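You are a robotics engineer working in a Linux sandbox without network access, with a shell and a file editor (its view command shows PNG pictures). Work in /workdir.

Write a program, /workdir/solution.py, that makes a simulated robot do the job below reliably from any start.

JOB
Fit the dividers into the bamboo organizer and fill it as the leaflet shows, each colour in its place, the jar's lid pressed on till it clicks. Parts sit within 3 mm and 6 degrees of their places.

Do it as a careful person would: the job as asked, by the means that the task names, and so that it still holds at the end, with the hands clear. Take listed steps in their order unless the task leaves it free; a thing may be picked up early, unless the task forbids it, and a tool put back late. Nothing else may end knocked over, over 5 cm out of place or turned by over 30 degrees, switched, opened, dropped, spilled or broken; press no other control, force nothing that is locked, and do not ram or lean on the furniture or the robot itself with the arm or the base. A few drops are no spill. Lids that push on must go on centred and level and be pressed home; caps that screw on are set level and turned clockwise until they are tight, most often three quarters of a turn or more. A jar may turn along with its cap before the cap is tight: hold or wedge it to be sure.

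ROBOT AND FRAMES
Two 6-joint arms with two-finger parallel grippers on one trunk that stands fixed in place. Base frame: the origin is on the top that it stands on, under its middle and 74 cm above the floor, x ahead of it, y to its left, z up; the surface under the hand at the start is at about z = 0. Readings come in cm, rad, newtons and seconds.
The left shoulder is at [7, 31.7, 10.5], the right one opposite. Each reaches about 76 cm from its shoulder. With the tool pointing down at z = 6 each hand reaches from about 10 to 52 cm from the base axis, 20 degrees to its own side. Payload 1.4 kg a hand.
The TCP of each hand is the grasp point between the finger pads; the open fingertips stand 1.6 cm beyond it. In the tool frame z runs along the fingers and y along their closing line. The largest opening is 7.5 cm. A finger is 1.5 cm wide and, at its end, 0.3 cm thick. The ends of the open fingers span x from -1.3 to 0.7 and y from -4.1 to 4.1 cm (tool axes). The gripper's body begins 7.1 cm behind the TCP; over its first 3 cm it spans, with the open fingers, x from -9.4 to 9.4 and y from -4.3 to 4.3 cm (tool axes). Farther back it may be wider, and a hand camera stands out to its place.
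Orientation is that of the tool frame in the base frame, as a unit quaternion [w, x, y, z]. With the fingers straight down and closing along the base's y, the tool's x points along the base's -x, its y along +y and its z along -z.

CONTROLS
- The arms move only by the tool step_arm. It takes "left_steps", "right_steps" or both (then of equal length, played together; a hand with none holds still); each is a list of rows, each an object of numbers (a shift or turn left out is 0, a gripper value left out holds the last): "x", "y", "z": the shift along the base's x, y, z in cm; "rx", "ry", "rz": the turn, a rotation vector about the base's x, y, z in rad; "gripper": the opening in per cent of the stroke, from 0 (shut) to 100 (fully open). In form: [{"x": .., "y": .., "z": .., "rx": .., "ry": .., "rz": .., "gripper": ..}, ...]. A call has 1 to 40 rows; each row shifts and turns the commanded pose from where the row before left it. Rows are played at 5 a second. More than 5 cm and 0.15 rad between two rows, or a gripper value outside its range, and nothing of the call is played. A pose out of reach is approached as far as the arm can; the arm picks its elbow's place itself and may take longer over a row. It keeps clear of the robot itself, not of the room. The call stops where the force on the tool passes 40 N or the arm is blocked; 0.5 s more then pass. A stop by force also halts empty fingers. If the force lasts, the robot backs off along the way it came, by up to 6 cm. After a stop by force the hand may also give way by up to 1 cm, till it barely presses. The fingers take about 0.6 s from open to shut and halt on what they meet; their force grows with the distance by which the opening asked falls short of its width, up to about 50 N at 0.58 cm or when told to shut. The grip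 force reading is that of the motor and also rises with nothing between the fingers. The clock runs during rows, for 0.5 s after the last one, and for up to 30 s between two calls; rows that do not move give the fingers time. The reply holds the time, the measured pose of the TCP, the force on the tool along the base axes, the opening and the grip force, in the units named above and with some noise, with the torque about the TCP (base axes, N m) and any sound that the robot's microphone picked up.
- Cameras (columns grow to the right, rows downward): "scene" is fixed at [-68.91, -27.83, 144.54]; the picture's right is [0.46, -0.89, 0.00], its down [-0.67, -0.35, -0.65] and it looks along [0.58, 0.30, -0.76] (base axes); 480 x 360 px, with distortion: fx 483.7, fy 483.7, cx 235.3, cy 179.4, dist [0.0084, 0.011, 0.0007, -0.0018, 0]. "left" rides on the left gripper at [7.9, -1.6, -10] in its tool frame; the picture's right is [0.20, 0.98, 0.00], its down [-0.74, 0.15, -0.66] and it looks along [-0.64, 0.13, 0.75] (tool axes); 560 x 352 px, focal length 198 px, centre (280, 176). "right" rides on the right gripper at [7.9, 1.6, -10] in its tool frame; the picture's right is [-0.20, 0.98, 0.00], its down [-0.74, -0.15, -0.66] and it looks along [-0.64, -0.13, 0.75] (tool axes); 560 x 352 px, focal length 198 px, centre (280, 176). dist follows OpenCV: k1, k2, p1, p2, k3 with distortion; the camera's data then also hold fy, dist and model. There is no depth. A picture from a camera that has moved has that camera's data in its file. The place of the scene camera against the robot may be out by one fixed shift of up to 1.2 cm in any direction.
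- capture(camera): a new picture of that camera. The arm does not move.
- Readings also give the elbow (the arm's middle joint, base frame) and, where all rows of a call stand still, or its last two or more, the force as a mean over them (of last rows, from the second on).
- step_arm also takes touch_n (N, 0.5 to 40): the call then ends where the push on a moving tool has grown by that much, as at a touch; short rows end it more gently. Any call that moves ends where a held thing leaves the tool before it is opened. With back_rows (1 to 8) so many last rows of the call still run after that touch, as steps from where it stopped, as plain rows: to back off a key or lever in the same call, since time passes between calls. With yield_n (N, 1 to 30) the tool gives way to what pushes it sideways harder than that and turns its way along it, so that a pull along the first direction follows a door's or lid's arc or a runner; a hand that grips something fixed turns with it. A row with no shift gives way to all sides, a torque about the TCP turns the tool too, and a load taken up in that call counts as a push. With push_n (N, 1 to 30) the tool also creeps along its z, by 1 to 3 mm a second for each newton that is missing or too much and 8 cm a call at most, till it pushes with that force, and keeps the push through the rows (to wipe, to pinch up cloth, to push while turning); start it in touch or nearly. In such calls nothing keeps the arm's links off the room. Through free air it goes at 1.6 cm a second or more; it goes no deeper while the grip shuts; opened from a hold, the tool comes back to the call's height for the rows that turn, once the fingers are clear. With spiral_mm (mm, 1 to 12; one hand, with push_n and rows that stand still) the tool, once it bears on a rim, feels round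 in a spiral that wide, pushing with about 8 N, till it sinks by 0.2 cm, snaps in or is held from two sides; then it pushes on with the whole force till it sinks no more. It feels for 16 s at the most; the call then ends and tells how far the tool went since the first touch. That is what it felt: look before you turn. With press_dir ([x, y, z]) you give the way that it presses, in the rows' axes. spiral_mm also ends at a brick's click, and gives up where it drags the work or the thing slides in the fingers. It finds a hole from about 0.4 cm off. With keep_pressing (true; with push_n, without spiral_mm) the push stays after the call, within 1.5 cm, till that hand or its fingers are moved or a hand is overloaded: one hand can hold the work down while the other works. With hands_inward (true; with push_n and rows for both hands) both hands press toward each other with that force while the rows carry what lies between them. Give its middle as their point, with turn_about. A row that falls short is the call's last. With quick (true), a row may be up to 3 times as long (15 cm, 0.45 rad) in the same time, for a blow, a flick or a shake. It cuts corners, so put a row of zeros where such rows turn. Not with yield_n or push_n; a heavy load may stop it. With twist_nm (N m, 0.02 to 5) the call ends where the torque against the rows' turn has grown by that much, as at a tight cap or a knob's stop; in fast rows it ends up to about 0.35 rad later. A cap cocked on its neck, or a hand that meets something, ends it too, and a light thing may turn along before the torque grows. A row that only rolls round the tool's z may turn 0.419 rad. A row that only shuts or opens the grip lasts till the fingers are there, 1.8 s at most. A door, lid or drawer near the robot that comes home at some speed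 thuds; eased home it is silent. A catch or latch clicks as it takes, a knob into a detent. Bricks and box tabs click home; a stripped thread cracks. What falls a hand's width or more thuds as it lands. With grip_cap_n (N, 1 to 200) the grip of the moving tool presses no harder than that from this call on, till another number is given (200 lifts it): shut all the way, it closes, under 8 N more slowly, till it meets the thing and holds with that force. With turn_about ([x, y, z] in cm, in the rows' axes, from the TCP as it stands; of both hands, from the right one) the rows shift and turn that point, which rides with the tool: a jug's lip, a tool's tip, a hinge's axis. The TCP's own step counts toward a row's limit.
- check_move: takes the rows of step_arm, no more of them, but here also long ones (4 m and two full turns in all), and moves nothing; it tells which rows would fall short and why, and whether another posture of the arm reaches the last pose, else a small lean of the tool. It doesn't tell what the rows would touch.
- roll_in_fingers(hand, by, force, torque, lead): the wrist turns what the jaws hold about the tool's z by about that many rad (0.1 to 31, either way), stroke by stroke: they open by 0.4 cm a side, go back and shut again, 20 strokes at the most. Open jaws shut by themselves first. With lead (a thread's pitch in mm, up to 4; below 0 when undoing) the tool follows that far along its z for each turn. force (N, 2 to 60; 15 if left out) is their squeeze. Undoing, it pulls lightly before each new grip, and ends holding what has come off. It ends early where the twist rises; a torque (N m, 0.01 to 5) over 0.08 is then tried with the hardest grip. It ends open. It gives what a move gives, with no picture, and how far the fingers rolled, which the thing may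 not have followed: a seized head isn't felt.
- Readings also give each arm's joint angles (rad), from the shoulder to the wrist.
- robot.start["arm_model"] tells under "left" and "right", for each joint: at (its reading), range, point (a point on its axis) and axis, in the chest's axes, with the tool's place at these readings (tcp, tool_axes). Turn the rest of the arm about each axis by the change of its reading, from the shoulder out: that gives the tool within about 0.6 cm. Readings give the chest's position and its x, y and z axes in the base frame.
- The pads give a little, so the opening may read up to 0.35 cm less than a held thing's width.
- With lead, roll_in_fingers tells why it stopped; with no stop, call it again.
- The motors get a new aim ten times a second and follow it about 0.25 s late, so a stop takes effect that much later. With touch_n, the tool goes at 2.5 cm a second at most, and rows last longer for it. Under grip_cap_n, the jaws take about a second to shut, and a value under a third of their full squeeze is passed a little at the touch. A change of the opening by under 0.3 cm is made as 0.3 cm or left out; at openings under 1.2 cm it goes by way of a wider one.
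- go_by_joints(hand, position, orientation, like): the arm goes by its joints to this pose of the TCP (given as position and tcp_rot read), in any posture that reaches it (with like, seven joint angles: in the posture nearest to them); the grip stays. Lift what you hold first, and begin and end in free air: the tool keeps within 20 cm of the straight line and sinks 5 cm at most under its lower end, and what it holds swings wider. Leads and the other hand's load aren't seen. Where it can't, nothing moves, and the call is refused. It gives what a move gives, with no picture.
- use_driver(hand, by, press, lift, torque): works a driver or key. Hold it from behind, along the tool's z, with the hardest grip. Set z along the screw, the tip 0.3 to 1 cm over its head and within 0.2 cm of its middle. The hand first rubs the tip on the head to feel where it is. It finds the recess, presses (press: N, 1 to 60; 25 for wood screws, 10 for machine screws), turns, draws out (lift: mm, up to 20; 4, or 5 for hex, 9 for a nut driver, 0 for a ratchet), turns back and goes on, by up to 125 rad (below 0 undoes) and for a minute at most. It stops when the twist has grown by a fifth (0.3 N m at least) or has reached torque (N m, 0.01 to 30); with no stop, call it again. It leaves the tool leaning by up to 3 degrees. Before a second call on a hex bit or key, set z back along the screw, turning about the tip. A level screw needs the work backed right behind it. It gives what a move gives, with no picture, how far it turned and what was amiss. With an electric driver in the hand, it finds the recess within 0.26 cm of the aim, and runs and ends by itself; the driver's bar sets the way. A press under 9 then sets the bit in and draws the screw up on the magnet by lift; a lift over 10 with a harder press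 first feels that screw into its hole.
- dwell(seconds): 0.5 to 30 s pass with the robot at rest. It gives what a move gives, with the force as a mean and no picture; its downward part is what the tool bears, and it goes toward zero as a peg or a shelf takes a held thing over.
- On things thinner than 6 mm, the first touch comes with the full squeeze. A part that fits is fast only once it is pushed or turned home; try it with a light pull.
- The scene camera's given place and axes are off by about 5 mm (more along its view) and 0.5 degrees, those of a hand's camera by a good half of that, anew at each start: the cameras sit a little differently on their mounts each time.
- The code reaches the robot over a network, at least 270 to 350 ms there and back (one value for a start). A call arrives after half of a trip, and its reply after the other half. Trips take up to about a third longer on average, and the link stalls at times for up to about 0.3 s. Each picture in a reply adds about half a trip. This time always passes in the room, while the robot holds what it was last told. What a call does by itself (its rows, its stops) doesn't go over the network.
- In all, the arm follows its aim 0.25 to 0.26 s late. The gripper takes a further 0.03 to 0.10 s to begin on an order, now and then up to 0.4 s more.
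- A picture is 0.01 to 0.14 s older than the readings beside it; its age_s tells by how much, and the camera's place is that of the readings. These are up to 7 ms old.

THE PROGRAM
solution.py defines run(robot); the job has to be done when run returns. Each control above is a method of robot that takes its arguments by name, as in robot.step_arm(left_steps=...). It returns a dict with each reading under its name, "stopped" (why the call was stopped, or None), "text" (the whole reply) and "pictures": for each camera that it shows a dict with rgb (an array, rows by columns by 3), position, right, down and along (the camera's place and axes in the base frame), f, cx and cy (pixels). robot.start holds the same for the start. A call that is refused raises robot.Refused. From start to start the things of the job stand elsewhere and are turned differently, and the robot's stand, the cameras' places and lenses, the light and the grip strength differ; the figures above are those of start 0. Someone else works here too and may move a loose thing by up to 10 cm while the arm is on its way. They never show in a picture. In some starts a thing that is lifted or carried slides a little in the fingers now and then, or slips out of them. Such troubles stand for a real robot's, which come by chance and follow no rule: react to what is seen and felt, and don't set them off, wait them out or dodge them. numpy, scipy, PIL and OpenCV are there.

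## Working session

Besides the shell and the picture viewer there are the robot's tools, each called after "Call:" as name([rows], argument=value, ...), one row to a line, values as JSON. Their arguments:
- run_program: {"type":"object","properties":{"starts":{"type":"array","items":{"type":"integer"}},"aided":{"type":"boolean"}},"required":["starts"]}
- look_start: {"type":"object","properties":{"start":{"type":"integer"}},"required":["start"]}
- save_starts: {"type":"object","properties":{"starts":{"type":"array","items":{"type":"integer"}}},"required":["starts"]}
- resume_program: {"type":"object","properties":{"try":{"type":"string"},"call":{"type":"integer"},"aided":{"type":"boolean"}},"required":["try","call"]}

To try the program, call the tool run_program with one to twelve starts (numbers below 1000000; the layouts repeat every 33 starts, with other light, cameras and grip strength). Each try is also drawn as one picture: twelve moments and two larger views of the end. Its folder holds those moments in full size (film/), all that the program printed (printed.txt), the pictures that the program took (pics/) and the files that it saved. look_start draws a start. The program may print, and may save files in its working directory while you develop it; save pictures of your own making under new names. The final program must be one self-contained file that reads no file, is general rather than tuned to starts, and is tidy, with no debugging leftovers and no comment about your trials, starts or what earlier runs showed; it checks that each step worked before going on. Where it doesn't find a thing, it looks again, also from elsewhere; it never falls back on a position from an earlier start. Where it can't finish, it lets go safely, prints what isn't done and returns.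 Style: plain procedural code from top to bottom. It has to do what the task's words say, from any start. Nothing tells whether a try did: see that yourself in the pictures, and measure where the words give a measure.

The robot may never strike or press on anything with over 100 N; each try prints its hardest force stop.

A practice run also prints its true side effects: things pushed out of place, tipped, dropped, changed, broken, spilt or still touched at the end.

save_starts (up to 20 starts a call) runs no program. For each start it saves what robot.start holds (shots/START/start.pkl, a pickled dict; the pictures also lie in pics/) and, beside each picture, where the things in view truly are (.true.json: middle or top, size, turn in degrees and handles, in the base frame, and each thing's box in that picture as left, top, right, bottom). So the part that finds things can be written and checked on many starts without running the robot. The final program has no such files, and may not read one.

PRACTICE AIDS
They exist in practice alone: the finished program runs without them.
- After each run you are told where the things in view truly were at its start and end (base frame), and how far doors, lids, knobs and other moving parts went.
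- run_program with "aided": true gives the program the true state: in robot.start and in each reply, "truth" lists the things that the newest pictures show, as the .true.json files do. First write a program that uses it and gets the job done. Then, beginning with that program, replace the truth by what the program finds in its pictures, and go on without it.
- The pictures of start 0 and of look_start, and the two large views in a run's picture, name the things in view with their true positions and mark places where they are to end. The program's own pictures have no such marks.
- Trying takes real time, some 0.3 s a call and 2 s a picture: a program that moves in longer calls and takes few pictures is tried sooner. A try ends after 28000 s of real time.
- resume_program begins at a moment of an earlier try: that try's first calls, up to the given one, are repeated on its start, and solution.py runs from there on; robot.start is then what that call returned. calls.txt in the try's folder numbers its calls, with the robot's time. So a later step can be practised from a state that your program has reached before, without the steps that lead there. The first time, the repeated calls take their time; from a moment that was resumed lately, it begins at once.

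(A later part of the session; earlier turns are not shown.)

```bash
cd /workdir; cat tools/x_div.py; cat tools/bstat.py; cat src/z_run.py
```

```text
"""bench: repeated starts of a divider in its grooves with injected offsets"""
import sys; sys.path.insert(0,'/workdir/tools')
from devrun import *
import devrun
def stance(name, offset, to, rows, sweeps=(0,0), turns=1):
    shares = np.arange(1, rows + 1) / rows
    leading, other = np.outer(sweeps, np.sin(2 * np.pi * shares*turns))
    offsets = offset @ slanted(name, S.stance + shares[:, None] * (np.array(to) - S.stance))
    aims = reading_for(tool_over_seat(name, offsets @ pose(y=(leading+other)/2, yaw=(leading-other)/2 / SHAPES[name].half[0])))
    play(list(pose(*S.trail) @ aims))
    S.stance = np.array(to)
    log('  st',stance_of(name),off_seat(name)[1].round(2),np.array(S.reply['left_contact_force']))
    return stance_of(name)
def mir(v): return [((a[0][1],a[0][0],-a[0][2]),a[1],*([a[2][::-1]] if len(a)>2 else []),*a[3:]) for a in v]
VAR={
3:[((0.6,-0.8,-0.2),4),((0.65,-0.6,0.2),3),((0.7,-0.5,0.55),12,(0.4,0.4)),((0.8,0.1,0.7),5),((0.9,0.55,1.2),14,(0,0.5)),((1.3,1.35,1.2),8,(0,0.3))],
4:mir([((0.6,-0.8,-0.2),4),((0.65,-0.6,0.25),3),((0.8,0.45,0.45),10,(0,0.15)),((1.3,1.35,0.4),8,(0,0.3))]),
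5:mir([((0.6,-0.8,-0.3),4),((0.65,-0.6,0.2),3),((0.7,-0.5,0.55),20,(0.5,0.5),2),((0.8,0.2,0.5),5),((0.9,0.6,0.45),20,(0,0.55),2),((1.3,1.35,0.4),8,(0,0.3))]),
6:mir([((0.7,-0.8,-0.6),4),((0.75,-0.6,0.1),3),((0.8,-0.5,0.55),24,(0.55,0.55),2),((0.8,0.2,0.5),5),((0.9,0.6,0.45),20,(0,0.55),2),((1.3,1.35,0.4),8,(0,0.3))]),
}
def trial(name,v,err):
    choose_turn(name)
    travel(tool_over_seat(name, pose(z=PARTS[name].entry + 1.2)))
    offset=pose(err[0],err[1],0,err[2]*DEG); f=VAR[v][0][0]; H=M.HOVERING=np.array([-0.35,-1.75,f[2]] if f[0]>0 else [-1.75,-0.35,f[2]])
    line_up(name,offset)
    S.stance, S.trail = H, difference(S.reading, S.aim)[:3]
    for depth in (0.2, 0.33, 0.46):
        stance(name, offset, H + [depth, depth, 0], 1)
        S.trail[:2] = difference(S.reading, S.aim)[:2]
    early=False
    for k,a in enumerate(VAR[v]):
        st=stance(name,offset,*a)
        if k==len(VAR[v])-2 and st[:2].sum()<0.5 and push()>3: early=True; break
    loosen_on_table('organizer', 0.25, 0.015)
    loosen(name, [0.05, 0.005, 0.05, 0.001, 0.07, 0.001], relative('hand', name) @ PADS)
    look('organizer')
    st=stance_of(name); t=max([t for t in D.truth if t['name']==true_name(name)],key=lambda t:t['centre'][2])
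    log('TRIAL',v,np.array(err),'OK ' if min(st[:2])>0.36 and not early else 'BAD',st,deg(off_seat(name))[[1,5]],'true z',t['centre'][2],'tilt',t['tilt'],'early' if early else '')
    slide(raised(place_of('hand'), PARTS[name].entry + 1.3 - off_seat(name)[2]), 0.4)
    allow_for_moving(name); loosen_on_table('organizer', 0.2, 0.02)
    look()
    if norm(difference(S.grip, relative('hand', name))[3:]) > 9 * DEG:
        log('regrip'); level(name)
def run(robot):
    begin(robot)
    M.TRACE=lambda k,*a: trace(k,*a) if k in('trouble','grip','over') else None
    pickle_dump=pickle.dump; devrun.pickle=SimpleNamespace(dump=lambda *a:None,load=pickle.load)
    prepare(); name=NAME; rng=np.random.default_rng(int(robot.start['left_position'][0]*1000))
    for k in range(9):
        err=rng.normal(size=3)*[0.12,0.12,0.35]
        for v in rng.permutation(list(VAR)):
            try:
                if not S.held: search_for('organizer'); search_for(name); pick_up(name)
                trial(name,v,err)
            except Trouble as e:
                log('TROUBLE',e); recover()
    os.system('rm -f look_*.pkl')
NAME='first long divider'
import sys,re,glob,numpy as np
np.set_printoptions(precision=2,suppress=True,linewidth=200)
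R=[]
for run in sys.argv[1:]:
  for d in sorted(glob.glob(f'/workdir/runs/{run}_*')):
    r=[]
    for l in open(d+'/log.txt'):
        if 'TRIAL' in l:
            x=[float(a) for a in re.findall(r'-?\d+\.?\d*',l)]; r.append([x[1],'OK' in l,*x[2:10]])
    r=np.array(r); R.append(r); ok=r[:,1]==1
    print(d[-8:],' '.join('v%d %d/%d'%(v,r[r[:,0]==v,1].sum(),(r[:,0]==v).sum()) for v in np.unique(r[:,0])),'| OK err',r[ok,2:5].mean(0),'after',r[ok,7:10].mean(0),'| BAD err',r[~ok,2:5].mean(0),'after',r[~ok,7:10].mean(0))
R=np.vstack(R); ok=R[:,1]==1
print(' '.join('v%d %d/%d'%(v,R[R[:,0]==v,1].sum(),(R[:,0]==v).sum()) for v in np.unique(R[:,0])))
for k,n in((2,'x'),(3,'y'),(4,'yaw')):
    o=np.argsort(R[:,k]); print(n,['%.2f:%.2f'%(R[i,k].mean(),R[i,1].mean()) for i in np.array_split(o,6)])
e=R[:,3]-R[:,4]*.18; o=np.argsort(e); print('other end y',['%.2f:%.2f'%(e[i].mean(),R[i,1].mean()) for i in np.array_split(o,6)])
e=R[:,3]+R[:,4]*.18; o=np.argsort(e); print('lead end y',['%.2f:%.2f'%(e[i].mean(),R[i,1].mean()) for i in np.array_split(o,6)])


# ---------------------------------------------------------------- the job

def error_of(name):
    """How far a part is from its seat: sideways, and up or down at its worst corner."""
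    offset = off_seat(name)
    return norm(offset[:2]), abs(offset[2]) + abs(offset[3:5]) @ SHAPES[name].half[1::-1]


def near_seat(name):
    aside, height = error_of(name)
    return name != S.held and aside < 0.9 and height < (0.7 if name == 'lid' else 0.35)


def sits_well(name, tolerance):
    TRACE('sits', name, off_seat(name), name in S.lost)
    centred = name not in LOOSE_IN_CELLS or error_of(name)[0] < tolerance
    return is_there(name) and near_seat(name) and centred and (name != 'lid' or S.snapped)


def inspect(name):
    """Measure a part in its place. One that is loose in its cell is looked at from several sides."""
    item, seat = PARTS[name], seat_of(name)
    azimuth = polar(seat)[1]
    if name in DIVIDERS:
        headings = azimuth + wrap(yaw_of(seat) + np.array([-2.2, -0.9, 0.9, 2.2]) - azimuth)
        headings, seen = sorted(headings, key=lambda heading: abs(heading - azimuth))[:3], 0
    else:
        headings, seen = azimuth + np.array([0.7, -0.7, 0]), int(name in look(item.home, name).seen)
    for heading in headings:
        if seen < (3 if name in LOOSE_IN_CELLS else 1):
            with suppress(NoWay):
                seen += name in look_at(seat[:3, 3] + [0, 0, 4], heading, name).seen
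    if not seen:
        S.lost.add(name)
    elif near_seat(name) and name != 'lid':
        # Knowing that it stands on its floor makes the measurement of its place sharper.
        hold_to(name, item.home, item.place @ turn_on_seat(name), [9, 9, 0.01, 0.002, 0.002, 9])


def recover():
    """After a trouble, see what the fingers still hold and take the hand clear."""
    name, S.held = S.held, None
    send([{}] * 3)
    if name and still_holds():
        S.held = name
    elif name:
        TRACE('dropped', name, place_of('hand')[:3, 3], None)
        for part in riding_with(name)[::-1]:
            attach(part, None)
            S.known.remove(part)
        if name not in ('stand', 'lid'):
            S.fallen.add(name)
        set_opening(wide_for(S.width))
    with suppress(Trouble):
        if S.held:
            slide(raised(place_of('hand'), lift_for(name)), 0.5)
        elif name:
            slide(place_of('hand') @ pose(z=-2), 0.6)
            slide(raised(place_of('hand'), max(10 - place_of('hand')[2, 3], 0)))
        elif clearance(place_of('hand')[None], hand_balls(S.opening), obstacles() + ['body zone'])[0] < 1:
            slide(place_of('hand') @ BACK, 0.6)
    look()


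def pick_up(name):
    """Take a part so that it can be put in. If that needs it, first move the part or what is in the way."""
    for attempt in range(7):
        if stands_upright(name) or name in DIVIDERS:
            with suppress(NoGrip):
                return grasp(name, choose_grip(name), lift_for(name))
        can_be_taken = np.isfinite(cost_of_usual_grips(name).min())
        if can_be_taken and stands_upright(name) and attempt % 2 == 0:
            make_way_for(name)
        elif not can_be_taken and S.frames[name].parent == 'rack' and attempt == 0:
            drag('rack', cost_of_emptying)
        else:
            try:
                shift(name)
            except NoGrip:
                clear_round(name)
    raise NoGrip(f'there is no grip for the {name}')


def see_to(name):
    """Get a part into its place, trying again when something goes wrong. Tells if it is there."""
    taken_in_try, S.tried = 0, []
    for tries, tolerance in enumerate(np.linspace(0.17, 0.26, 10)):
        try:
            for needed in ('organizer', PARTS[name].home, S.frames[name].parent, name):
                if needed not in (None, 'hand', S.held):
                    search_for(needed)
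            if S.held and tries > taken_in_try + 1:
                put_aside(name)
            if not near_seat(name):
                if not S.held:
                    taken_in_try = tries
                    pick_up(name)
                put_in(name)
            elif tries and not sits_well(name, tolerance):
                centre(name)
            inspect(name)
            if sits_well(name, tolerance):
                return True
        except NotFound as trouble:
            print(f'Stopped: {trouble}.')
            break
        except Trouble as trouble:
            TRACE('trouble', name, trouble, None)
            recover()
    return sits_well(name, np.inf)


def prepare():
    """Find everything, and bring the organizer and the rack within reach."""
    survey()
    TRACE('snap', 'survey', missing(), None)
    for _ in range(6):
        try:
            search_for('organizer')
            search_for('rack')
            arrange()
            middle = place_of('organizer')[:3, 3] + [0, 0, 3]
            if not turn_organizer_right([look_at(middle, polar(pose(*middle))[1], tilt=24 * DEG)], 1.08):
                TRACE('snap', 'arranged', None, None)
                return
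        except NotFound:
            raise
        except Trouble as trouble:
            TRACE('trouble', 'arrange', trouble, None)
            recover()


def out_of_place():
    """Look over the filled organizer. Gives the things in it that do not sit well."""
    azimuth, things = polar(place_of('organizer'))[1], [name for name in PARTS if name not in DIVIDERS]
    for name in LOOSE_IN_CELLS:
        loosen_on_table(name, 0.06, 0.01)
    for aside in (-0.5, 0.5):
        with suppress(NoWay):
            look_at(place_of('organizer')[:3, 3] + [0, 0, 5], azimuth + aside, *things, tilt=24 * DEG)
    return [name for name in things if not sits_well(name, 0.26)]


def leave():
    """Put down what the hand still holds, and take it clear of everything."""
    if S.held:
        with suppress(Trouble):
            put_aside(S.held)
    if S.held:
        with suppress(Trouble):
            press_down(3, lowest_point(S.held))
        with suppress(Trouble):
            let_go()
    for azimuth in (-40, 0, -70):
        with suppress(Trouble):
            return travel(around(24, azimuth * DEG, 17, 0.3))


def run(robot):
    S.robot = robot
    start_estimates(robot.start)
    # The stand and the jar are measured again once they have taken the lipsticks and the lid.
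    to_do = [*DIVIDERS, *POLISHES, 'stand', *LIPSTICKS, 'stand', 'jar', 'lid', 'jar']
    try:
        prepare()
        for _ in range(3):
            while to_do and see_to(to_do[0]):
                TRACE('snap', to_do[0], True, None)
                to_do.pop(0)
            if to_do:
                break
            to_do = out_of_place()
            if not to_do:
                break
    except (Trouble, robot.Refused) as trouble:
        TRACE('trouble', 'run', trouble, None)
        print(f'Stopped: {trouble}.')
    with suppress(robot.Refused):
        leave()
    print('Not done: ' + ', '.join(dict.fromkeys(to_do)) + '.' if to_do else 'All parts are in place.')
```

```bash
cd /workdir; cat src/k_fallen.py; cat src/h_grips.py; ls runs | tail -20
```

```text
# ---------------------------------------------------------------- finding fallen parts

def is_there(name):
    return name in S.known and name not in S.lost


def filling(name):
    """Points all through a thing, counted from its middle, and their colours."""
    model = SHAPES[name]
    points = model.half * np.random.default_rng(0).uniform(-1, 1, (600, 3))
    heights = ((points + model.middle) @ model.planes[..., :3].transpose(0, 2, 1) + model.planes[:, None, :, 3]).max(-1)
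    inside = np.flatnonzero(heights.min(0) < 0)[:160]
    return points[inside], model.colours[heights.argmin(0)[inside]]


def weigh_evidence(view, name):
    """Add to a view how far off the known things are at each pixel, and its votes for a part's colours."""
    recall(view)
    height, width = view.clear.shape
    pixels = np.dstack(np.meshgrid(np.arange(1.5, width, 4), np.arange(1.5, height, 4)))
    view.depth, known = (np.float32(found).reshape(pixels.shape[:2]).repeat(4, 0).repeat(4, 1)
                         for found in cast(rays_through(view, pixels.reshape(-1, 2)), S.known)[:2])
    view.to_camera, view.votes = inverse(place_of('camera')), {}
    for colour in set(SHAPES[name].colours):
        vote = cv2.blur(2 * view.likely[colour] / (view.likely.sum(0) + 0.3) - 1, (4, 4))
        view.votes[colour] = view.clear * np.minimum(vote, known != colour)
    if name == 'jar':
        # In the shade its mouth is not white, but it is never green like its bottom.
        view.votes[WHITE] = -2 * view.votes[COLOUR_NAMES.index('green')]
    return view


def votes_at(view, pixels, colours):
    return sum(sample(vote, pixels) * (colours == colour) for colour, vote in view.votes.items())


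def support(views, points, colours):
    """How much the views speak for these colours at these points. Hidden points get no votes."""
    total = 0
    for view in views:
        seen = carry(view.to_camera, points)
        pixels = project(view, seen)
        total += votes_at(view, pixels, colours) * (sample(view.depth, pixels) > seen[..., 2].clip(3) - 0.2)
    return total


def sighting(views, name, near):
    """The point round this one at which the views best show a part's colour, and how well."""
    steps = np.arange(-24, 24.1, 0.75)
    offsets = np.stack(np.meshgrid(steps, steps, [0.3, 1.5, 3, 5, 7]), -1)
    points = offsets + near * [1, 1, 0]
    votes = support(views, points, np.bincount(filling(name)[1]).argmax())
    votes = cv2.blur(np.float32(votes), (2, 2)) - 0.008 * norm(offsets * [1, 1, 3])
    votes[inland(points) < -10] = -1
    return points.reshape(-1, 3)[votes.argmax()], votes.max()


def refined(views, name, place):
    """The pose near this one at which a part's edges fit the views, their share found and further votes for it."""
    points = filling(name)[0] + SHAPES[name].middle
    for spread in (0.5, 0.2):
        set_frame(name, None, place, EXACT)
        loosen(name, np.repeat([spread, spread / 4], 3), pose(*SHAPES[name].middle))
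        information, pull, shares, votes = inverse(uncertainty(name)), np.zeros(6), [], 0
        for view in views:
            recall(view)
            result = fit(view, [name])
            if agrees(result, -1):
                information, pull = information + result.information, pull + result.information @ result.twist
                shares.append(result.share)
                votes += result.creases * (name == 'stand')
            pixels = project(view, carry(relative(name, 'camera'), points))
            votes += votes_at(view, pixels, cast(rays_through(view, pixels), S.known + [name])[1]).mean()
        place = place @ from_twist(np.linalg.solve(information, pull))
    return place, np.sum(shares) / max(len(shares), 2), votes / len(views)


def ways_to_rest(name):
    """Poses in which a part rests on the table with its middle over the origin: upright first, upside down last."""
    quarters = [(0, 0), (1, 0), (2, 0)] if len(PARTS[name].turns) > 2 else [(0, 0), (0, 1), (0, -1), (0, 2)]
    if name == 'stand':
        quarters[1:1] = [(1, 0), (-1, 0)]
    turns = pose(0, 0, 0, 0, *np.pi / 2 * np.array(quarters).T)
    return pose(z=abs(turns[:, 2, :3]) @ SHAPES[name].half) @ turns @ pose(*-SHAPES[name].middle)


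def poses_in(views, name, near):
    """Poses near a point in which a part would fill the patches of its colours: resting on the table, or anyhow."""
    (points, colours), middle = filling(name), SHAPES[name].middle
    size = SHAPES[name].half.max() / 2 + 0.5

    def best_of(poses, seed, spread, count):
        stages = [(width, int(count * share)) for width, share in ((0.8, 5), (0.35, 3), (0.2, 2), (0.1, 1), (0.04, 1))]
        best, _ = best_draw(lambda draws: support(views, carry(poses(draws), points + middle), colours).mean(-1),
                            [seed], spread, stages)
        return poses(best[None])[0]

    def anyhow(draws):
        places = pose(*draws[:, :3].T)
        places[:, :3, :3] = Rotation.from_rotvec(draws[:, 3:]).as_matrix()
        return places @ pose(*-middle)

    places = [best_of(lambda draws: pose(*draws[:, :2].T, 0, draws[:, 2]) @ way, [*near[:2], 0], [size, size, 2], 250)
              for way in ways_to_rest(name)]
    places += list(best_of(anyhow, [*near, 0, 0, 0], np.repeat([size, 1.6], 3), 1000) @
                   pose(*middle, roll=[0, np.pi]) @ pose(*-middle))
    if name in DIVIDERS or name == 'stand':
        return places + [place @ pose(yaw=np.pi) for place in places if name in DIVIDERS] + [
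            place @ pose(*middle, pitch=np.pi) @ pose(*-middle) for place in places if abs(place[2, 2]) < 0.7]
    axes = np.array(places)[:, :3, 2]
    return list(pose(*np.array(places)[:, :3, 3].T, np.arctan2(axes[:, 1], axes[:, 0]), np.arccos(axes[:, 2].clip(-1, 1))))


def locate(name, view, near):
    """If a view shows a part's colour near this point, look from several sides and measure how it lies."""
    S.known = [other for other in S.known if other != name]
    views = [weigh_evidence(view, name)]
    for aside in (-0.9, 0.9, 0, None):
        near, strength = sighting(views[-3:], name, near)
        TRACE('sighting', name, near, strength)
        if strength < 0.35 or is_there(name):
            return
        if aside is not None:
            with suppress(NoWay):
                view = look_at(near, polar(pose(*near))[1] + aside, tilt=(12 + 18 * abs(aside)) * DEG)
                views.append(weigh_evidence(view, name))
    views = views[-3:]
    likely = [place for place in (S.taken_from, seat_of(name)) if norm(place[:3, 3] - near) < 12]
    found = [refined(views, name, place) for place in [*poses_in(views, name, near), *likely]]
    place, share, votes = max(found, key=lambda match: match[1] + match[2])
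    TRACE('located', name, place, [match[1:] for match in found])
    set_frame(name, None, place, np.repeat([0.25, 0.05], 3))
    if share > 0.62:
        S.known.append(name)
        S.lost.discard(name)
        for view in views:
            recall(view)
            follow(view, name)
        if near_seat(name):
            attach(name, PARTS[name].home)
        elif over_organizer(name):
            attach(name, 'organizer')
    note_reply(S.reply)


def search_for(name):
    """Look for a lost thing round its last place, and then all over the table."""
    radius, azimuth, _ = polar(place_of(name))
    spots = [(radius, azimuth, 0), (radius - 7, azimuth + 6 / radius, -0.5), (radius - 7, azimuth - 6 / radius, 0.5),
             (radius + 7, azimuth, 0)] + [(r + 6, a * DEG, 0) for r, a, _, _ in NEAR_LOOKS + FAR_LOOKS]
    for radius, azimuth, aside in spots:
        if is_there(name):
            return
        with suppress(NoWay):
            point = about_base(radius, azimuth, 0)[:3, 3]
            view = look_at(point, azimuth + aside, name)
            if name in PARTS and not is_there(name) and riding_with(name) == [name]:
                locate(name, view, point)
    if not is_there(name):
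        raise NotFound(f'the {name} was not found')


# ---------------------------------------------------------------- setting parts down and standing them up

def rests_for(name):
    """Poses in which a part can stand or lie on the freest spots of the table."""
    radius, azimuth = combinations([20, 25, 30, 36, 42], np.arange(-88, 41, 4) * DEG)
    spots = about_base(radius, azimuth, 0)
    room = inland(spots[:, :3, 3]) + 3
    for other in obstacles(name):
        local = carry(inverse(place_of(other)), spots[:, :3, 3]) - SHAPES[other].middle
        room = np.minimum(room, norm((abs(local) - SHAPES[other].half).clip(0)[:, :2]))
    spots = spots.reshape(5, -1, 4, 4)[range(5), room.reshape(5, -1).argmax(1)]
    ways = ways_to_rest(name)[:1 if name in DIVIDERS else -1]
    rests = (spots[:, None, None] @ pose(yaw=np.arange(12) * 30 * DEG)[:, None] @ ways).reshape(-1, 4, 4)
    return rests[clearance(raised(rests, 1), skin_of(name, name), obstacles(name)) > 0.9]


def slots_for(name):
    return place_of('rack') @ pose(0, SLOTS[name], SLOT_FLOOR, [0, np.pi])


def best_rest(name, rests, costs, held):
    """The rest that costs least for a part that is held at this pose of the hand against it."""
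    costs = costs + cost_of_grips(rests @ held, 2.2, loose_for(S.width), obstacles(name))
    if not np.isfinite(costs.min(initial=np.inf)):
        raise NoWay(f'the {name} cannot be set down as it is held')
    return rests[costs.argmin()]


def set_down(name, rests, costs):
    """Set the held part down in the rest that costs least, and let go of it."""
    base, entry = ('rack', 1.2) if name in DIVIDERS else (None, 0)
    rest = best_rest(name, rests, costs, relative('hand', name))
    travel(raised(rest, 2.2) @ relative('hand', name))
    rest = inverse(place_of(base)) @ rest
    for offset in TRIAL_OFFSETS:
        for height in (0.9, 0.4):
            look()
            settle(raised(place_of(base) @ rest @ offset, entry + height) @ relative('hand', name), 0.08)
        press_down(3, entry + 0.55)
        if relative(name, base)[2, 3] < rest[2, 3] + 0.6:
            break
    else:
        raise Trouble(f'the {name} cannot be set down')
    let_go()
    set_frame(name, base, rest, np.repeat([0.15, 0.02], 3))
    if stands_upright(name):
        S.fallen.discard(name)
    look(name)


def put_aside(name):
    """Put the held part down safely: a divider into the rack, another part on the table."""
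    rests = slots_for(name) if name in DIVIDERS else rests_for(name)
    set_down(name, rests, 30 * (rests[:, 2, 2] < 0.9) + 0.05 * apart(place_of(name), rests))


def level(name):
    """Turn a divider that has swung in the fingers back, by lowering it onto the table."""
    swung = relative('hand', name)
    upright = pose(*carry(swung, PADS[:3, 3])[0]) @ pose(*-carry(S.grip, PADS[:3, 3])[0]) @ S.grip
    tool = best_rest(name, rests_for(name), 0, upright) @ upright
    depth = -carry(tool @ inverse(swung), SHAPES[name].corners)[:, 2].min()
    travel(raised(tool, depth + 1.5))
    slide(raised(tool, 0.4), 0.25)
    press_down(12, 0.6)
    set_frame(name, 'hand', inverse(upright), EXACT)
    allow_for_moving(name)
    slide(raised(tool, 2.2), 0.5)
    look()


def stands_upright(name):
    return place_of(name)[2, 2] > 0.98


def odd_grips(name):
    """Grips on a part from all sides, in sets: its width there, the grips and their costs."""
    model, width = SHAPES[name], PARTS[name].width
    if name in DIVIDERS:
        holds = [(width, pose(np.linspace(-0.8, 0.8, 7) * model.half[0], 0, 3.0), 180)]
    elif name == 'stand':
        holds = [(width, pose([-4.2, 0, 4.2, -4.2, 0, 4.2], 0, [1, 1, 1, 4.4, 4.4, 4.4]), 180),
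                 (5.4, pose([-4.6, -1.7, 1.7, 4.6], 0, 2.7, roll=np.pi / 2), 180)]
    elif name in POLISHES:
        holds = [(width, pose(z=[5.9]), 105), (3.3, pose(z=[1.9]), 180)]
    else:
        holds = [(width, pose(z=[0.7] if name == 'lid' else [5.3, 3.5, 1.7]), 180)]
    for width, spots, swing in holds:
        spot, heading, tilt, back = combinations(range(len(spots)), [0, np.pi], np.arange(-swing, swing + 1, 10) * DEG,
                                                 [0, 0.45])
        grips = spots[spot] @ grip_at(0, 0, 0, heading, tilt) @ pose(z=-back)
        fits = carry(inverse(grips), model.corners)[..., 2].min(1) > -6.3
        yield width, grips[fits], (0.5 * norm(spots[spot, :3, 3] - model.middle) + 3 * back)[fits]


def shift(name, away_from=None):
    """Take a part as it lies and set it down upright, or else in a way from which that can be done."""
    turns, sets = PARTS[name].turns, list(odd_grips(name))
    rests = slots_for(name) if name in DIVIDERS else rests_for(name)
    reaching = np.hstack([costs + cost_of_grips(rests[:, None] @ grips, 2.2, narrow_for(width), obstacles(name))
                          for width, grips, costs in sets])
    to_go = np.where(rests[:, 2, 2] > 0.9, 0.05 * apart(place_of(name), rests), np.inf)
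    for _ in range(3):
        to_go = np.minimum(to_go, (reaching + (reaching + to_go[:, None]).min(0, initial=np.inf)).min(1) + 8)
    if away_from:
        to_go[norm(rests[:, :2, 3] - place_of(away_from)[:2, 3]) < 15] = np.inf
    taking = np.vstack([cost_of_taking(name, turns @ grips[:, None], narrow_for(width)) for width, grips, _ in sets])
    grips = turns @ np.vstack([grips for _, grips, _ in sets])[:, None]
    row, turn = cheapest_grip(name, grips, taking + (reaching + to_go[:, None]).min(0, initial=np.inf)[:, None])
    grasp(name, grips[row, turn], lift_for(name), [width for width, some, _ in sets for _ in some][row])
    set_down(name, rests @ inverse(turns[turn]), to_go)


def clear_round(name):
    """Move the nearest loose part away from one that cannot be gripped."""
    middle = carry(place_of(name), SHAPES[name].middle)[0]
    gaps = {other: norm(place_of(other)[:3, 3] - middle) for other in PARTS
            if other != name and is_there(other) and S.frames[other].parent is None}
    for other in sorted(gaps, key=gaps.get):
        with suppress(NoGrip):
            if gaps[other] < 14:
                return shift(other, name)
    raise NoGrip(f'there is no grip for the {name}')


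# ---------------------------------------------------------------- grips

BACK, FAR_BACK = pose(z=-3.6), pose(z=-7.0)
TILTS = np.array([-12, 0, 8, 16, 24, 32, 40]) * DEG
INWARD_TILTS = np.array([-36, -24]) * DEG


def grip_at(x, y, z, heading, tilt, roll=0.0):
    """The tool's pose with the middle of its pads at this point."""
    return tool_pose(x, y, z, heading, tilt) @ pose(roll=roll) @ inverse(PADS)


def part(name, home, place, entry, width, depth):
    """Where a part belongs, how high it has to be to go in, and how it can be gripped.

    The grips are given in its frame. Those in one row differ by turns that leave it the same.
    """
    half = SHAPES[name].half
    if name in DIVIDERS:
        spots, turns, headings, tilts = 0.6 * np.arange(-int(half[0]), int(half[0]) + 1), [0], [0, np.pi], TILTS
    elif name == 'stand':
        spots, turns, headings, tilts = [-1.7, 0, 1.7], [0, np.pi], [0], TILTS
    else:
        spots, turns, headings, tilts = [0], np.arange(24) * 15 * DEG, [0], np.r_[INWARD_TILTS, TILTS]
    x, heading, tilt = combinations(spots, headings, tilts)
    grips = grip_at(x, 0, 2 * half[2] - depth + 0.72 * np.cos(tilt) + 0.6 * abs(np.sin(tilt)), heading, tilt)
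    return SimpleNamespace(home=home, place=place, entry=entry, width=width, turns=pose(yaw=turns),
                           grips=pose(yaw=turns) @ grips[:, None],
                           costs=0.9 * abs(x) + np.square((tilt - 12 * DEG) / (20 * DEG)))


PARTS = {name: part(name, *data) for name, data in {
    'first long divider': ('organizer', pose(0, -3.0, FLOOR), 4.1, 0.4, 1.7),
    'second long divider': ('organizer', pose(0, 1.4, FLOOR), 4.1, 0.4, 1.7),
    'first cross divider': ('organizer', pose(-5.8, 0, FLOOR, np.pi / 2), 4.1, 0.4, 1.7),
    'second cross divider': ('organizer', pose(-1.4, 0, FLOOR, np.pi / 2), 4.1, 0.4, 1.7),
    'short divider': ('organizer', pose(4.4, 2.4, FLOOR, np.pi / 2), 4.1, 0.4, 1.7),
    'red polish': ('organizer', pose(-8.0, -5.2, FLOOR), 4.1, 1.7, 2.8),
    'teal polish': ('organizer', pose(-3.6, -5.2, FLOOR), 4.1, 1.7, 2.8),
    'yellow polish': ('organizer', pose(-8.0, -0.8, FLOOR), 4.1, 1.7, 2.8),
    'blue polish': ('organizer', pose(-3.6, -0.8, FLOOR), 4.1, 1.7, 2.8),
    'stand': ('organizer', pose(4.4, -5.2, FLOOR), 4.1, 3.6, 1.0),
    'pink lipstick': ('stand', pose(-HOLE_PITCH, 0, HOLE_FLOOR), 2.6, 1.98, 2.6),
    'orange lipstick': ('stand', pose(0, 0, HOLE_FLOOR), 2.6, 1.98, 2.6),
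    'purple lipstick': ('stand', pose(HOLE_PITCH, 0, HOLE_FLOOR), 2.6, 1.98, 2.6),
    'jar': ('organizer', pose(7.3, 4.4, FLOOR), 4.1, 5.0, 2.4),
    'lid': ('jar', pose(0, 0, 6.2), 0.8, 5.2, 1.05),
}.items()}


def seat_of(name):
    return place_of(PARTS[name].home) @ PARTS[name].place


def wide_for(width):
    return min(width + 1.8, STROKE)


def narrow_for(width):
    return width + 1.2


def loose_for(width):
    return max(width + 0.8, 1.3)


def effort(tools, rise):
    """The strain of reaching these poses and of those that much higher."""
    return np.maximum(strain(tools), strain(raised(tools, rise)))


def ways_to_and_from(tools, rise):
    """The poses on the way to these tool poses from behind, and on the way up from them."""
    return np.stack([tools @ BACK, tools @ pose(z=-1.5), tools, raised(tools, rise / 2), raised(tools, rise)], -3)


def cost_of_grips(tools, rise, opening, names):
    costs = np.maximum(effort(tools, rise), strain(tools @ BACK))
    return crowding(ways_to_and_from(tools, rise), costs, hand_balls(opening), names)


def cost_of_taking(name, grips, opening):
    tools = place_of(name) @ grips
    costs = cost_of_grips(tools, lift_for(name), opening, obstacles())
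    usable = np.isfinite(costs)
    if usable.any():
        costs[usable] += 2 * (FAR - clearance(raised(tools[usable], -0.3), hand_balls(opening), ['body zone']))
    return costs


def cost_of_usual_grips(name):
    return cost_of_taking(name, PARTS[name].grips, wide_for(PARTS[name].width)) + PARTS[name].costs[:, None]


def cost_of_repeating(tools):
    return sum(5 * (apart(tool, tools) < 2.5) for tool in S.tried)


def cheapest_grip(name, grips, costs):
    """The row and column of the cheapest grip on a part that the robot allows. Grips tried before cost more."""
    tools = place_of(name) @ grips
    costs = costs + cost_of_repeating(tools)
    for _ in range(30):
        if not np.isfinite(costs.min()):
            break
        best = np.unravel_index(costs.argmin(), costs.shape)
        if clear_of_body(ways_to_and_from(tools[best], lift_for(name))):
            TRACE('grip', name, costs.min(), grips[best])
            S.tried.append(tools[best])
            return best
        costs[apart(tools[best], tools) < 3.5] = np.inf
    raise NoGrip(f'there is no grip for the {name}')


def choose_grip(name):
    """The grip that suits both where the part is and where it belongs."""
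    item = PARTS[name]
    to_put = cost_of_grips(seat_of(name) @ item.grips, item.entry + 1.2, loose_for(item.width), obstacles(name))
    return item.grips[cheapest_grip(name, item.grips, cost_of_usual_grips(name) + to_put.min(1)[:, None])]


def lowest_point(name):
    return carry(place_of(name), SHAPES[name].corners)[:, 2].min()


def over_organizer(name):
    middle = carry(relative(name, 'organizer'), SHAPES[name].middle)[0]
    return (abs(middle) < SHAPES['organizer'].half)[:2].all()


def lift_for(name):
    """How far a part is lifted straight up: out of the rack, a cell or a hole."""
    clear = RIM + (2.3 if name in LIPSTICKS else 1.0)
    return max(2.2, clear - lowest_point(name) if over_organizer(name) else 0)


def reach_for(name, grip, opening, rise):
    """Bring the open fingers round a thing, guided by the camera."""
    set_opening(opening)
    far = place_of(name) @ grip @ FAR_BACK
    if np.isfinite(strain(far)) and clearance(far[None], hand_balls(S.opening), obstacles())[0] > 1:
        travel(far)
        look(name)
        if name in S.lost:
            raise Trouble(f'the {name} is not where it was')
    expected = place_of(name) @ grip
    travel(expected @ BACK)
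    for _ in range(2):
        if name not in look(name).seen or apart(expected, place_of(name) @ grip) > 3:
            raise Trouble(f'the {name} is not where it was')
        settle(place_of(name) @ grip @ BACK, 0.15)
    ways = ways_to_and_from(place_of(name) @ grip, rise)
    if joints_reaching(ways)[1].min() < 0.01 or clearance(ways, hand_balls(S.opening), obstacles()).min() < 0:
        raise Trouble(f'the grip on the {name} does not suit any more')
    slide(place_of(name) @ grip, 0.7)
    look(name)
    settle(place_of(name) @ grip, 0.12)


def close_on(name, width, force, narrowest=0.0):
    """Close the fingers on a thing of this width. If they miss it, draw them back."""
    opening = S.opening
    send([{'gripper': 100 * narrowest / STROKE}] + [{}] * 4, grip_cap_n=force)
    TRACE('closed', name, S.opening, S.reply['left_gripper_force'])
    if not width - 0.9 < S.opening < width + 0.5 or S.opening < 0.08:
        set_opening(opening)
        slide(place_of('hand') @ BACK)
        raise Trouble(f'the fingers missed the {name}')
    S.held, S.width = name, width


def grasp(name, grip, lift, width=None):
    """Close the fingers on a part and lift it. For an odd grip, which has its own width, they open less."""
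    reach_for(name, grip, narrow_for(width) if width else wide_for(PARTS[name].width), lift)
    close_on(name, width or PARTS[name].width, 200 if name in DIVIDERS else 30)
    S.taken_from, S.grip = place_of(name), grip
    # The pads centre and square the part. It keeps only its offset in their plane.
    offset = to_twist(relative(name, 'hand') @ grip) * [1, 0, 1, 0, 1, 0]
    set_frame(name, 'hand', from_twist(offset) @ inverse(grip), EXACT)
    loosen(name, [0.12, 0.01, 0.08, 0.004, 0.02, 0.003], relative('hand', name))
    slide(raised(place_of('hand'), lift), 0.5)
    look()


def let_go():
    """Open the fingers a little and draw them back from what they held."""
    name, S.held = S.held, None
    attach(name, None)
    send([{'gripper': 100 * loose_for(S.width) / STROKE}] + [{}] * 2)
    slide(place_of('hand') @ BACK, 0.6)
036_start55
037_start113
037_start37
037_start39
037_start55
037_start66
037_start68
038_start40
039_start37
039_start38
039_start56
039_start66
039_start75
039_start80
040_start37
040_start38
040_start56
040_start66
040_start75
040_start80
```

```bash
cd /workdir; cat src/b_shapes.py; cat src/g_moves.py
```

```text
# ---------------------------------------------------------------- shapes

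def solid(corners, colour):
    """A convex solid with its faces, and its edges as two ends and two face normals."""
    corners = np.array(corners, float)
    hull = ConvexHull(corners)
    normals = hull.equations[:, :3]
    edges = [[*corners[np.delete(triangle, k)], normals[face], normals[other]]
             for face, triangle in enumerate(hull.simplices)
             for k, other in enumerate(hull.neighbors[face])
             if other > face and normals[face] @ normals[other] < 0.9999]
    return dict(corners=corners, planes=np.unique(hull.equations.round(6), axis=0),
                edges=np.array(edges), colour=colour)


def box(xs, ys, zs, colour):
    return solid([(x, y, z) for x in xs for y in ys for z in zs], colour)


def drum(profile, colour, x=0.0, y=0.0):
    """A round solid from pairs of radius and height."""
    angles = np.arange(24) * 15 * DEG
    return solid([(x + 1.005 * r * np.cos(a), y + 1.005 * r * np.sin(a), z)
                  for r, z in profile for a in angles], colour)


def between(low, high, cuts, width):
    """The stretches from low to high that cuts of this width leave."""
    ends = [low, *(cut + side * width / 2 for cut in sorted(cuts) for side in (-1, 1)), high]
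    return list(zip(ends[::2], ends[1::2]))


def shape(parts):
    """Convex solids joined into one shape. Its skin is a set of points along its edges."""
    most = max(len(part['planes']) for part in parts)
    corners = np.vstack([part['corners'] for part in parts])
    low, high = corners.min(0), corners.max(0)
    edges = np.vstack([part['edges'] for part in parts])
    skin = np.vstack([np.linspace(a, b, int(3 * norm(b - a)) + 2) for a, b in edges[:, :2]])
    skin = skin[np.unique((skin / 0.8).round(), axis=0, return_index=True)[1]]
    return SimpleNamespace(
        planes=np.array([np.resize(part['planes'], (most, 4)) for part in parts]),
        colours=np.array([COLOUR_NAMES.index(part['colour']) for part in parts]),
        edges=edges, skin=skin, corners=corners, middle=(low + high) / 2, half=(high - low) / 2)


def organizer_shape():
    parts = [box((-10.4, 10.4), (-7.6, 7.6), (0, FLOOR), 'bamboo')]
    for side in (-1, 1):
        parts.append(box((-11, 11), (7.6 * side, 8.2 * side), (0, RIM), 'bamboo'))
        parts.append(box((10.4 * side, 11 * side), (-7.6, 7.6), (0, RIM), 'bamboo'))
        for xs in between(-10.4, 10.4, GROOVES_X if side > 0 else GROOVES_X[:2], GROOVE):
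            parts.append(box(xs, (7.2 * side, 7.6 * side), (FLOOR, RIM), 'bamboo'))
        for ys in between(-7.2, 7.2, GROOVES_Y, GROOVE):
            parts.append(box((10 * side, 10.4 * side), ys, (FLOOR, RIM), 'bamboo'))
    return shape(parts)


def divider_shape(length, notches, notched_on_top):
    whole, cut = ((0, 2), (2, 4)) if notched_on_top else ((2, 4), (0, 2))
    parts = [box((-length / 2, length / 2), (-0.2, 0.2), whole, 'brown')]
    parts += [box(xs, (-0.2, 0.2), cut, 'brown')
              for xs in between(-length / 2, length / 2, notches, NOTCH)]
    return shape(parts)


def rack_shape():
    return shape([box((-4.5, 4.5), (-8.2, 8.2), (0, SLOT_FLOOR), 'pale')] +
                 [box((-4.5, 4.5), ys, (SLOT_FLOOR, 1.7), 'pale')
                  for ys in between(-8.2, 8.2, SLOTS.values(), 0.6)])


def stand_shape():
    return shape([box((-5.4, 5.4), (-1.8, 1.8), (0, HOLE_FLOOR), 'white')] +
                 [box((-5.4, 5.4), (side * HOLE / 2, side * 1.8), (HOLE_FLOOR, 5.4), 'white')
                  for side in (-1, 1)] +
                 [box(xs, (-HOLE / 2, HOLE / 2), (HOLE_FLOOR, 5.4), 'white')
                  for xs in between(-5.4, 5.4, (-HOLE_PITCH, 0, HOLE_PITCH), HOLE)])


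def polish_shape(colour):
    return shape([drum([(1.55, 0), (1.62, 3.2), (0.88, 4.47)], colour),
                  drum([(0.92, 4.47), (0.77, 8)], colour)])


def lipstick_shape(colour):
    return shape([drum([(0.94, 0), (0.94, 2.4)], 'black'),
                  drum([(0.98, 2.4), (0.98, 7.13)], colour)])


def jar_shape():
    """The jar. The swabs in its mouth show as a pale patch without clear edges."""
    swabs = {**drum([(1.7, 6.9), (1.7, 7.01)], 'white'), 'edges': np.zeros((0, 4, 3))}
    return shape([drum([(2.5, 0), (2.5, 6.3)], 'green'), drum([(2.2, 6.3), (2.2, 7)], 'green'), swabs])


def finger_shape(side):
    """A finger, with its pad in the plane y = 0."""
    rings = [[(x, side * y, z) for x in (back, 0.72) for y in ys] for z, back, ys in
             [(1.42, -0.48, (0, 0.25)), (-1.23, -2.55, (0, 0.71)), (-6.6, -8.26, (0.69, 2.94))]]
    return shape([solid(rings[0] + rings[1], 'black'), solid(rings[1] + rings[2], 'black')])


# Mean and spread of each colour's redness, blueness and brightness against the table.
COLOURS = {
    'table': [(0.0, 0.0, -0.1), (0.03, 0.03, 0.28)],
    'white': [(0.02, -0.01, 0.4), (0.03, 0.04, 0.22)],
    'black': [(0.0, 0.01, -1.4), (0.06, 0.06, 0.33)],
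    'bamboo': [(0.26, -0.49, 0.0), (0.05, 0.08, 0.4)],
    'pale': [(0.16, -0.26, -0.1), (0.04, 0.06, 0.35)],
    'brown': [(0.39, -0.42, -0.6), (0.07, 0.1, 0.3)],
    'red': [(1.03, 0.06, -0.08), (0.22, 0.07, 0.33)],
    'teal': [(-0.78, 0.03, -0.25), (0.2, 0.05, 0.33)],
    'yellow': [(0.15, -1.05, 0.25), (0.06, 0.25, 0.33)],
    'blue': [(-0.25, 0.56, -0.12), (0.1, 0.12, 0.35)],
    'pink': [(0.56, 0.2, 0.2), (0.06, 0.06, 0.3)],
    'orange': [(0.7, -0.82, 0.2), (0.07, 0.17, 0.3)],
    'purple': [(0.38, 0.67, -0.18), (0.08, 0.13, 0.33)],
    'green': [(-0.26, -0.21, -0.15), (0.07, 0.06, 0.4)],
}
COLOUR_NAMES = list(COLOURS)
TABLE, WHITE, BLACK = 0, 1, 2
FLOOR, RIM, GROOVE, NOTCH, SLOT_FLOOR = 0.5, 4.6, 0.48, 0.5, 0.5
GROOVES_X, GROOVES_Y = (-5.8, -1.4, 4.4), (-3.0, 1.4)
HOLE, HOLE_PITCH, HOLE_FLOOR = 2.25, 3.4, 2.8
SLOTS = {'first long divider': 3.4, 'second long divider': 6.8, 'first cross divider': -3.4,
         'second cross divider': 0.0, 'short divider': -6.8}
FINGERS = ['finger -', 'finger +']
PADS = pose(-0.1, 0, 0.7)
ROBOT_PARTS = ['trunk', 'arm base', 'right hand']
DIVIDERS = list(SLOTS)
POLISHES = [colour + ' polish' for colour in ('red', 'teal', 'yellow', 'blue')]
LIPSTICKS = [colour + ' lipstick' for colour in ('pink', 'orange', 'purple')]
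LOOSE_IN_CELLS = [*POLISHES, 'stand', 'jar']

SHAPES = {
    'organizer': organizer_shape(),
    'rack': rack_shape(),
    **{name: divider_shape(20.6, GROOVES_X, True) for name in DIVIDERS[:2]},
    **{name: divider_shape(15.0, GROOVES_Y, False) for name in DIVIDERS[2:4]},
    'short divider': divider_shape(10.2, [-1.0], False),
    **{name: polish_shape(name.split()[0]) for name in POLISHES},
    **{name: lipstick_shape(name.split()[0]) for name in LIPSTICKS},
    'stand': stand_shape(),
    'jar': jar_shape(),
    'lid': shape([drum([(2.58, 0), (2.58, 1.38)], 'white')]),
    'leaflet': shape([solid([(x, y, z) for y in (-21, 21)
                             for x, z in ((0, 0), (14, 26.5), (19.3, 0))], 'white')]),
    'trunk': shape([drum([(6.5, 0), (6.5, 10)], 'black'), drum([(3.5, 10), (3.5, 60)], 'black')]),
    'arm base': shape([drum([(4.5, 0), (4.5, 13)], 'black')]),
    'right hand': shape([drum([(5, -2), (10, 6), (10, 30)], 'black')]),
    # The space from which the robot keeps its hand by itself.
    'body zone': shape([drum([(8, 0), (8, 7)], 'black', 4.8, 26.5), drum([(5, 0), (5, 17.5)], 'black', 6.9, 29.5),
                        drum([(9, 0), (2, 46)], 'black', -3.7, -1.8)]),
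    'finger -': finger_shape(-1),
    'finger +': finger_shape(1),
}


# ---------------------------------------------------------------- moves

STROKE = 7.5


def row_of(step):
    return dict(zip(('x', 'y', 'z', 'rx', 'ry', 'rz'), step.tolist()))


def play(aims):
    """Lead the commanded pose through these readings."""
    rows = []
    for step in map(difference, [S.aim, *aims], aims):
        count = int(max(norm(step[:3]) / 4.5, norm(step[3:]) / 0.14)) + 1
        rows += [row_of(step / count)] * count
    S.aim = aims[-1]
    for first in range(0, len(rows), 40):
        send(rows[first:first + 40])


def send(rows, **options):
    note_reply(S.robot.step_arm(left_steps=rows, **options))
    if S.reply['stopped'] or 'out of reach' in S.reply['text']:
        S.aim = S.reading
        raise Trouble(f"the arm stopped: {S.reply['stopped'] or 'out of reach'}")
    if S.held and not still_holds():
        raise Trouble(f'the {S.held} slipped out')


def still_holds():
    return S.opening > 0.32 * S.width


def eased(count):
    """Shares of a way that starts and ends gently."""
    return (1 - np.cos(np.linspace(0, np.pi, int(count) + 2)[1:])) / 2


def reading_for(tool):
    joints, room = joints_reaching(tool)
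    if np.min(room) < -0.01:
        raise NoWay('a pose is out of reach')
    return links_of(joints)[-1]


def robot_allows(aims, first):
    """Ask the robot if it keeps clear of itself at these readings, from the first one that counts."""
    rows = [row_of(step) for step in map(difference, [S.aim, *aims], aims)]
    text = S.robot.check_move(left_steps=rows)['text']
    return 'would meet' not in text or int(re.findall(r'\d+', text.split('(')[0])[-1]) <= first


def clear_of_body(tools):
    """Tell if the robot allows these tool poses, and the lowest of them with a little to spare."""
    lowest = tools[tools[:, 2, 3].argmin()]
    towards = [0.6 * unit(centre - lowest[:2, 3]) for centre in (ARM_BASE, np.zeros(2))]
    joints = joints_reaching(np.array([*tools, *[pose(*shift, -0.35) @ lowest for shift in towards]]))[0]
    return robot_allows(links_of(np.vstack([np.linspace(joints_for(S.aim), joints[0], 9)[1:], joints[1:]]))[-1], 7)


def slide(goal, pace=1.0):
    """Move the tool straight to a pose, by about the pace in cm a row."""
    aim = reading_for(goal)
    step = difference(S.aim, aim)
    play([shifted(S.aim, share * step) for share in eased(apart(S.aim, aim) / pace)])


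def travel(goal):
    """Move the tool to a pose, on a way that keeps clear of everything."""
    for detour in (False, False, True, True, True):
        way = way_to(goal, detour)
        if way is None:
            continue
        way[0] = joints_for(S.aim)
        aims = []
        for a, b in zip(way, way[1:]):
            count = max(abs(b - a) @ [45, 35, 25, 20, 18, 8] / 3.5, abs(b - a).max() / 0.07)
            aims += [links_of(a + share * (b - a))[-1] for share in eased((1.5 if S.held else 1) * count + 1)]
        if robot_allows(aims[::-1 - len(aims) // 40][::-1], 1):
            break
    else:
        raise NoWay('there is no free way')
    play(aims)
    if norm(difference(S.reading, S.aim)[:3]) > 0.7 and norm(S.reply['left_contact_force']) > 12:
        raise Trouble('the hand is blocked')
    S.aim = shifted(S.aim, 0.3 * difference(S.aim, S.reading))


def nudge(step):
    """Move the commanded pose on by a small shift and turn."""
    play([shifted(S.aim, share * step) for share in eased(norm(step * [1, 1, 1, 12, 12, 12]) / 0.8)])


def settle(goal, tolerance):
    """Correct the tool's pose by the readings until it is within the tolerance."""
    for _ in range(4):
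        step = difference(S.reading, reading_for(goal))
        if norm(step * [1, 1, 0.6, 4, 4, 6]) < tolerance:
            return
        nudge(step)


def set_opening(opening):
    send([{'gripper': float(np.clip(100 * opening / STROKE, 0, 100))}], grip_cap_n=200)


def take_picture():
    return S.robot.capture(camera='left')['pictures']['left']


def look(*closely):
    """Take a picture and learn from it. Its view has the names of the things that were seen."""
    if S.held:
        loosen(S.held, [0.03, 0.005, 0.03, 0.001, 0.01, 0.001], relative('hand', S.held))
    view = make_view(take_picture())
    observe(view, closely)
    return view


def around(radius, azimuth, height, tilt):
    """A tool pose given around the arm's base."""
    x, y = ARM_BASE + radius * np.array([np.cos(azimuth), np.sin(azimuth)])
    return tool_pose(x, y, height, azimuth, tilt)


def look_at(point, heading, *closely, tilt=12 * DEG):
    """Go to where the camera sees this point, about along the heading, and look."""
    headings, tilts, heights = combinations(heading + np.arange(-120, 121, 15) * DEG,
                                            np.arange(0, 49, 8) * DEG, [11, 13, 15, 17])
    tools = tool_pose(0, 0, heights, headings, tilts)
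    eyes, rays = (tools @ S.mount)[:, :3, 3], tools[:, :3, :3] @ [-0.33, 0.05, 0.94]
    tools[:, :2, 3] += point[:2] - (eyes + rays * (point[2] - eyes[:, 2:]) / rays[:, 2:])[:, :2]
    costs = strain(tools) + 3 * abs(headings - heading) + 4 * abs(tilts - tilt) + 0.3 * abs(heights - 13)
    costs[clearance(tools, moving_balls(), obstacles(S.held) + ['body zone']) < 1.5] = np.inf
    if not np.isfinite(costs.min()):
        raise NoWay('a place cannot be looked at')
    travel(tools[costs.argmin()])
    return look(*closely)
```

```bash
cd /workdir; grep -n -v '  st ' runs/040_start80/log.txt | cut -c1-230 | sed -n 1,140p
```

```text
1:  51 TRUE moved bamboo organizer [45.8  4.   2.3] -> [40.1  4.1  2.3] tilt 0
2: 107 grip first long divider cost 2.9 [-0.14 -0.    3.77] tilt 32
3: 134 over first long divider [-0.21  0.01  5.11  0.05  3.93  0.55] None
13: 144 TRIAL 3 [-0.03 -0.01  0.6 ] OK  [1.29 0.9  0.7 ] [-0.09  0.41] true z 5.5 tilt 1 
14: 156 over first long divider [ 0.15 -0.03  5.25 -0.09 -3.77  0.69] None
21: 163 TRUE moved bamboo organizer [40.1  4.5  2.3] -> [40.4  3.8  2.3] tilt 0
22: 163 TRIAL 4 [-0.03 -0.01  0.6 ] BAD [ 0.2  -0.18 -0.54] [0.1  0.79] true z 6.5 tilt 1 early
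23: 177 over first long divider [ 0.6   0.02  5.21 -0.09 -3.82  0.67] None
33: 187 TRIAL 6 [-0.03 -0.01  0.6 ] OK  [ 1.25  1.55 -0.19] [-0.   -0.12] true z 5.2 tilt 1 
34: 198 over first long divider [ 0.27 -0.03  5.14  0.21 -4.    0.75] None
44: 208 TRIAL 5 [-0.03 -0.01  0.6 ] OK  [ 0.97  1.86 -0.32] [0.02 0.19] true z 5.1 tilt 3 
45: 222 over first long divider [ 0.69 -0.09  5.19  0.1  -3.77  0.49] None
55: 232 TRIAL 6 [ 0.05 -0.11  0.19] OK  [ 1.5   1.63 -0.38] [ 0.06 -0.35] true z 4.9 tilt 2 
56: 243 over first long divider [ 0.26 -0.12  5.22 -0.26 -3.89  0.08] None
64: 251 TRUE inhand first long divider [ 0.09  0.65 -0.03] tilt 5 (4) op 0.33
65: 251 TRIAL 4 [ 0.05 -0.11  0.19] BAD [0.07 1.68 0.13] [-0.05  0.6 ] true z 5.6 tilt 5 
66: 253 TROUBLE the first long divider cannot be put in as it is held
67: 256 TROUBLE the first long divider cannot be put in as it is held
68: 259 TROUBLE the first long divider cannot be put in as it is held
69: 262 TRUE inhand first long divider [ 0.11  0.45 -0.5 ] tilt 3 (-1) op 0.3
70: 274 over first long divider [ 0.33 -0.19  5.17 -0.07 -3.77 -0.47] None
80: 284 TRIAL 5 [ 0.01 -0.16 -0.59] OK  [ 1.24  1.55 -0.4 ] [ 0.05 -0.38] true z 5.1 tilt 2 
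81: 298 over first long divider [ 0.21 -0.18  5.16 -0.36 -3.69 -0.69] None
89: 306 TRUE inhand first long divider [ 0.12  0.62 -0.08] tilt 6 (6) op 0.3
90: 306 TRIAL 4 [ 0.01 -0.16 -0.59] BAD [0.02 1.89 0.11] [-0.21  0.06] true z 5.5 tilt 6 
91: 320 TROUBLE the first long divider cannot be put in as it is held
92: 323 TROUBLE the first long divider cannot be put in as it is held
93: 326 TROUBLE the first long divider cannot be put in as it is held
94: 329 TROUBLE the first long divider cannot be put in as it is held
95: 332 TROUBLE the first long divider cannot be put in as it is held
96: 335 TROUBLE the first long divider cannot be put in as it is held
97: 338 TROUBLE the first long divider cannot be put in as it is held
98: 341 TROUBLE the first long divider cannot be put in as it is held
99: 344 TROUBLE the first long divider cannot be put in as it is held
100: 347 TROUBLE the first long divider cannot be put in as it is held
101: 350 TROUBLE the first long divider cannot be put in as it is held
102: 352 TROUBLE the first long divider cannot be put in as it is held
103: 354 TROUBLE the first long divider cannot be put in as it is held
104: 356 TROUBLE the first long divider cannot be put in as it is held
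105: 358 TROUBLE the first long divider cannot be put in as it is held
106: 360 TROUBLE the first long divider cannot be put in as it is held
107: 362 TROUBLE the first long divider cannot be put in as it is held
108: 364 TROUBLE the first long divider cannot be put in as it is held
109: 366 TROUBLE the first long divider cannot be put in as it is held
110: 368 TROUBLE the first long divider cannot be put in as it is held
111: 370 TROUBLE the first long divider cannot be put in as it is held
112: 372 TROUBLE the first long divider cannot be put in as it is held
113: 374 TROUBLE the first long divider cannot be put in as it is held
114: 376 TROUBLE the first long divider cannot be put in as it is held
115: 378 TROUBLE the first long divider cannot be put in as it is held
```

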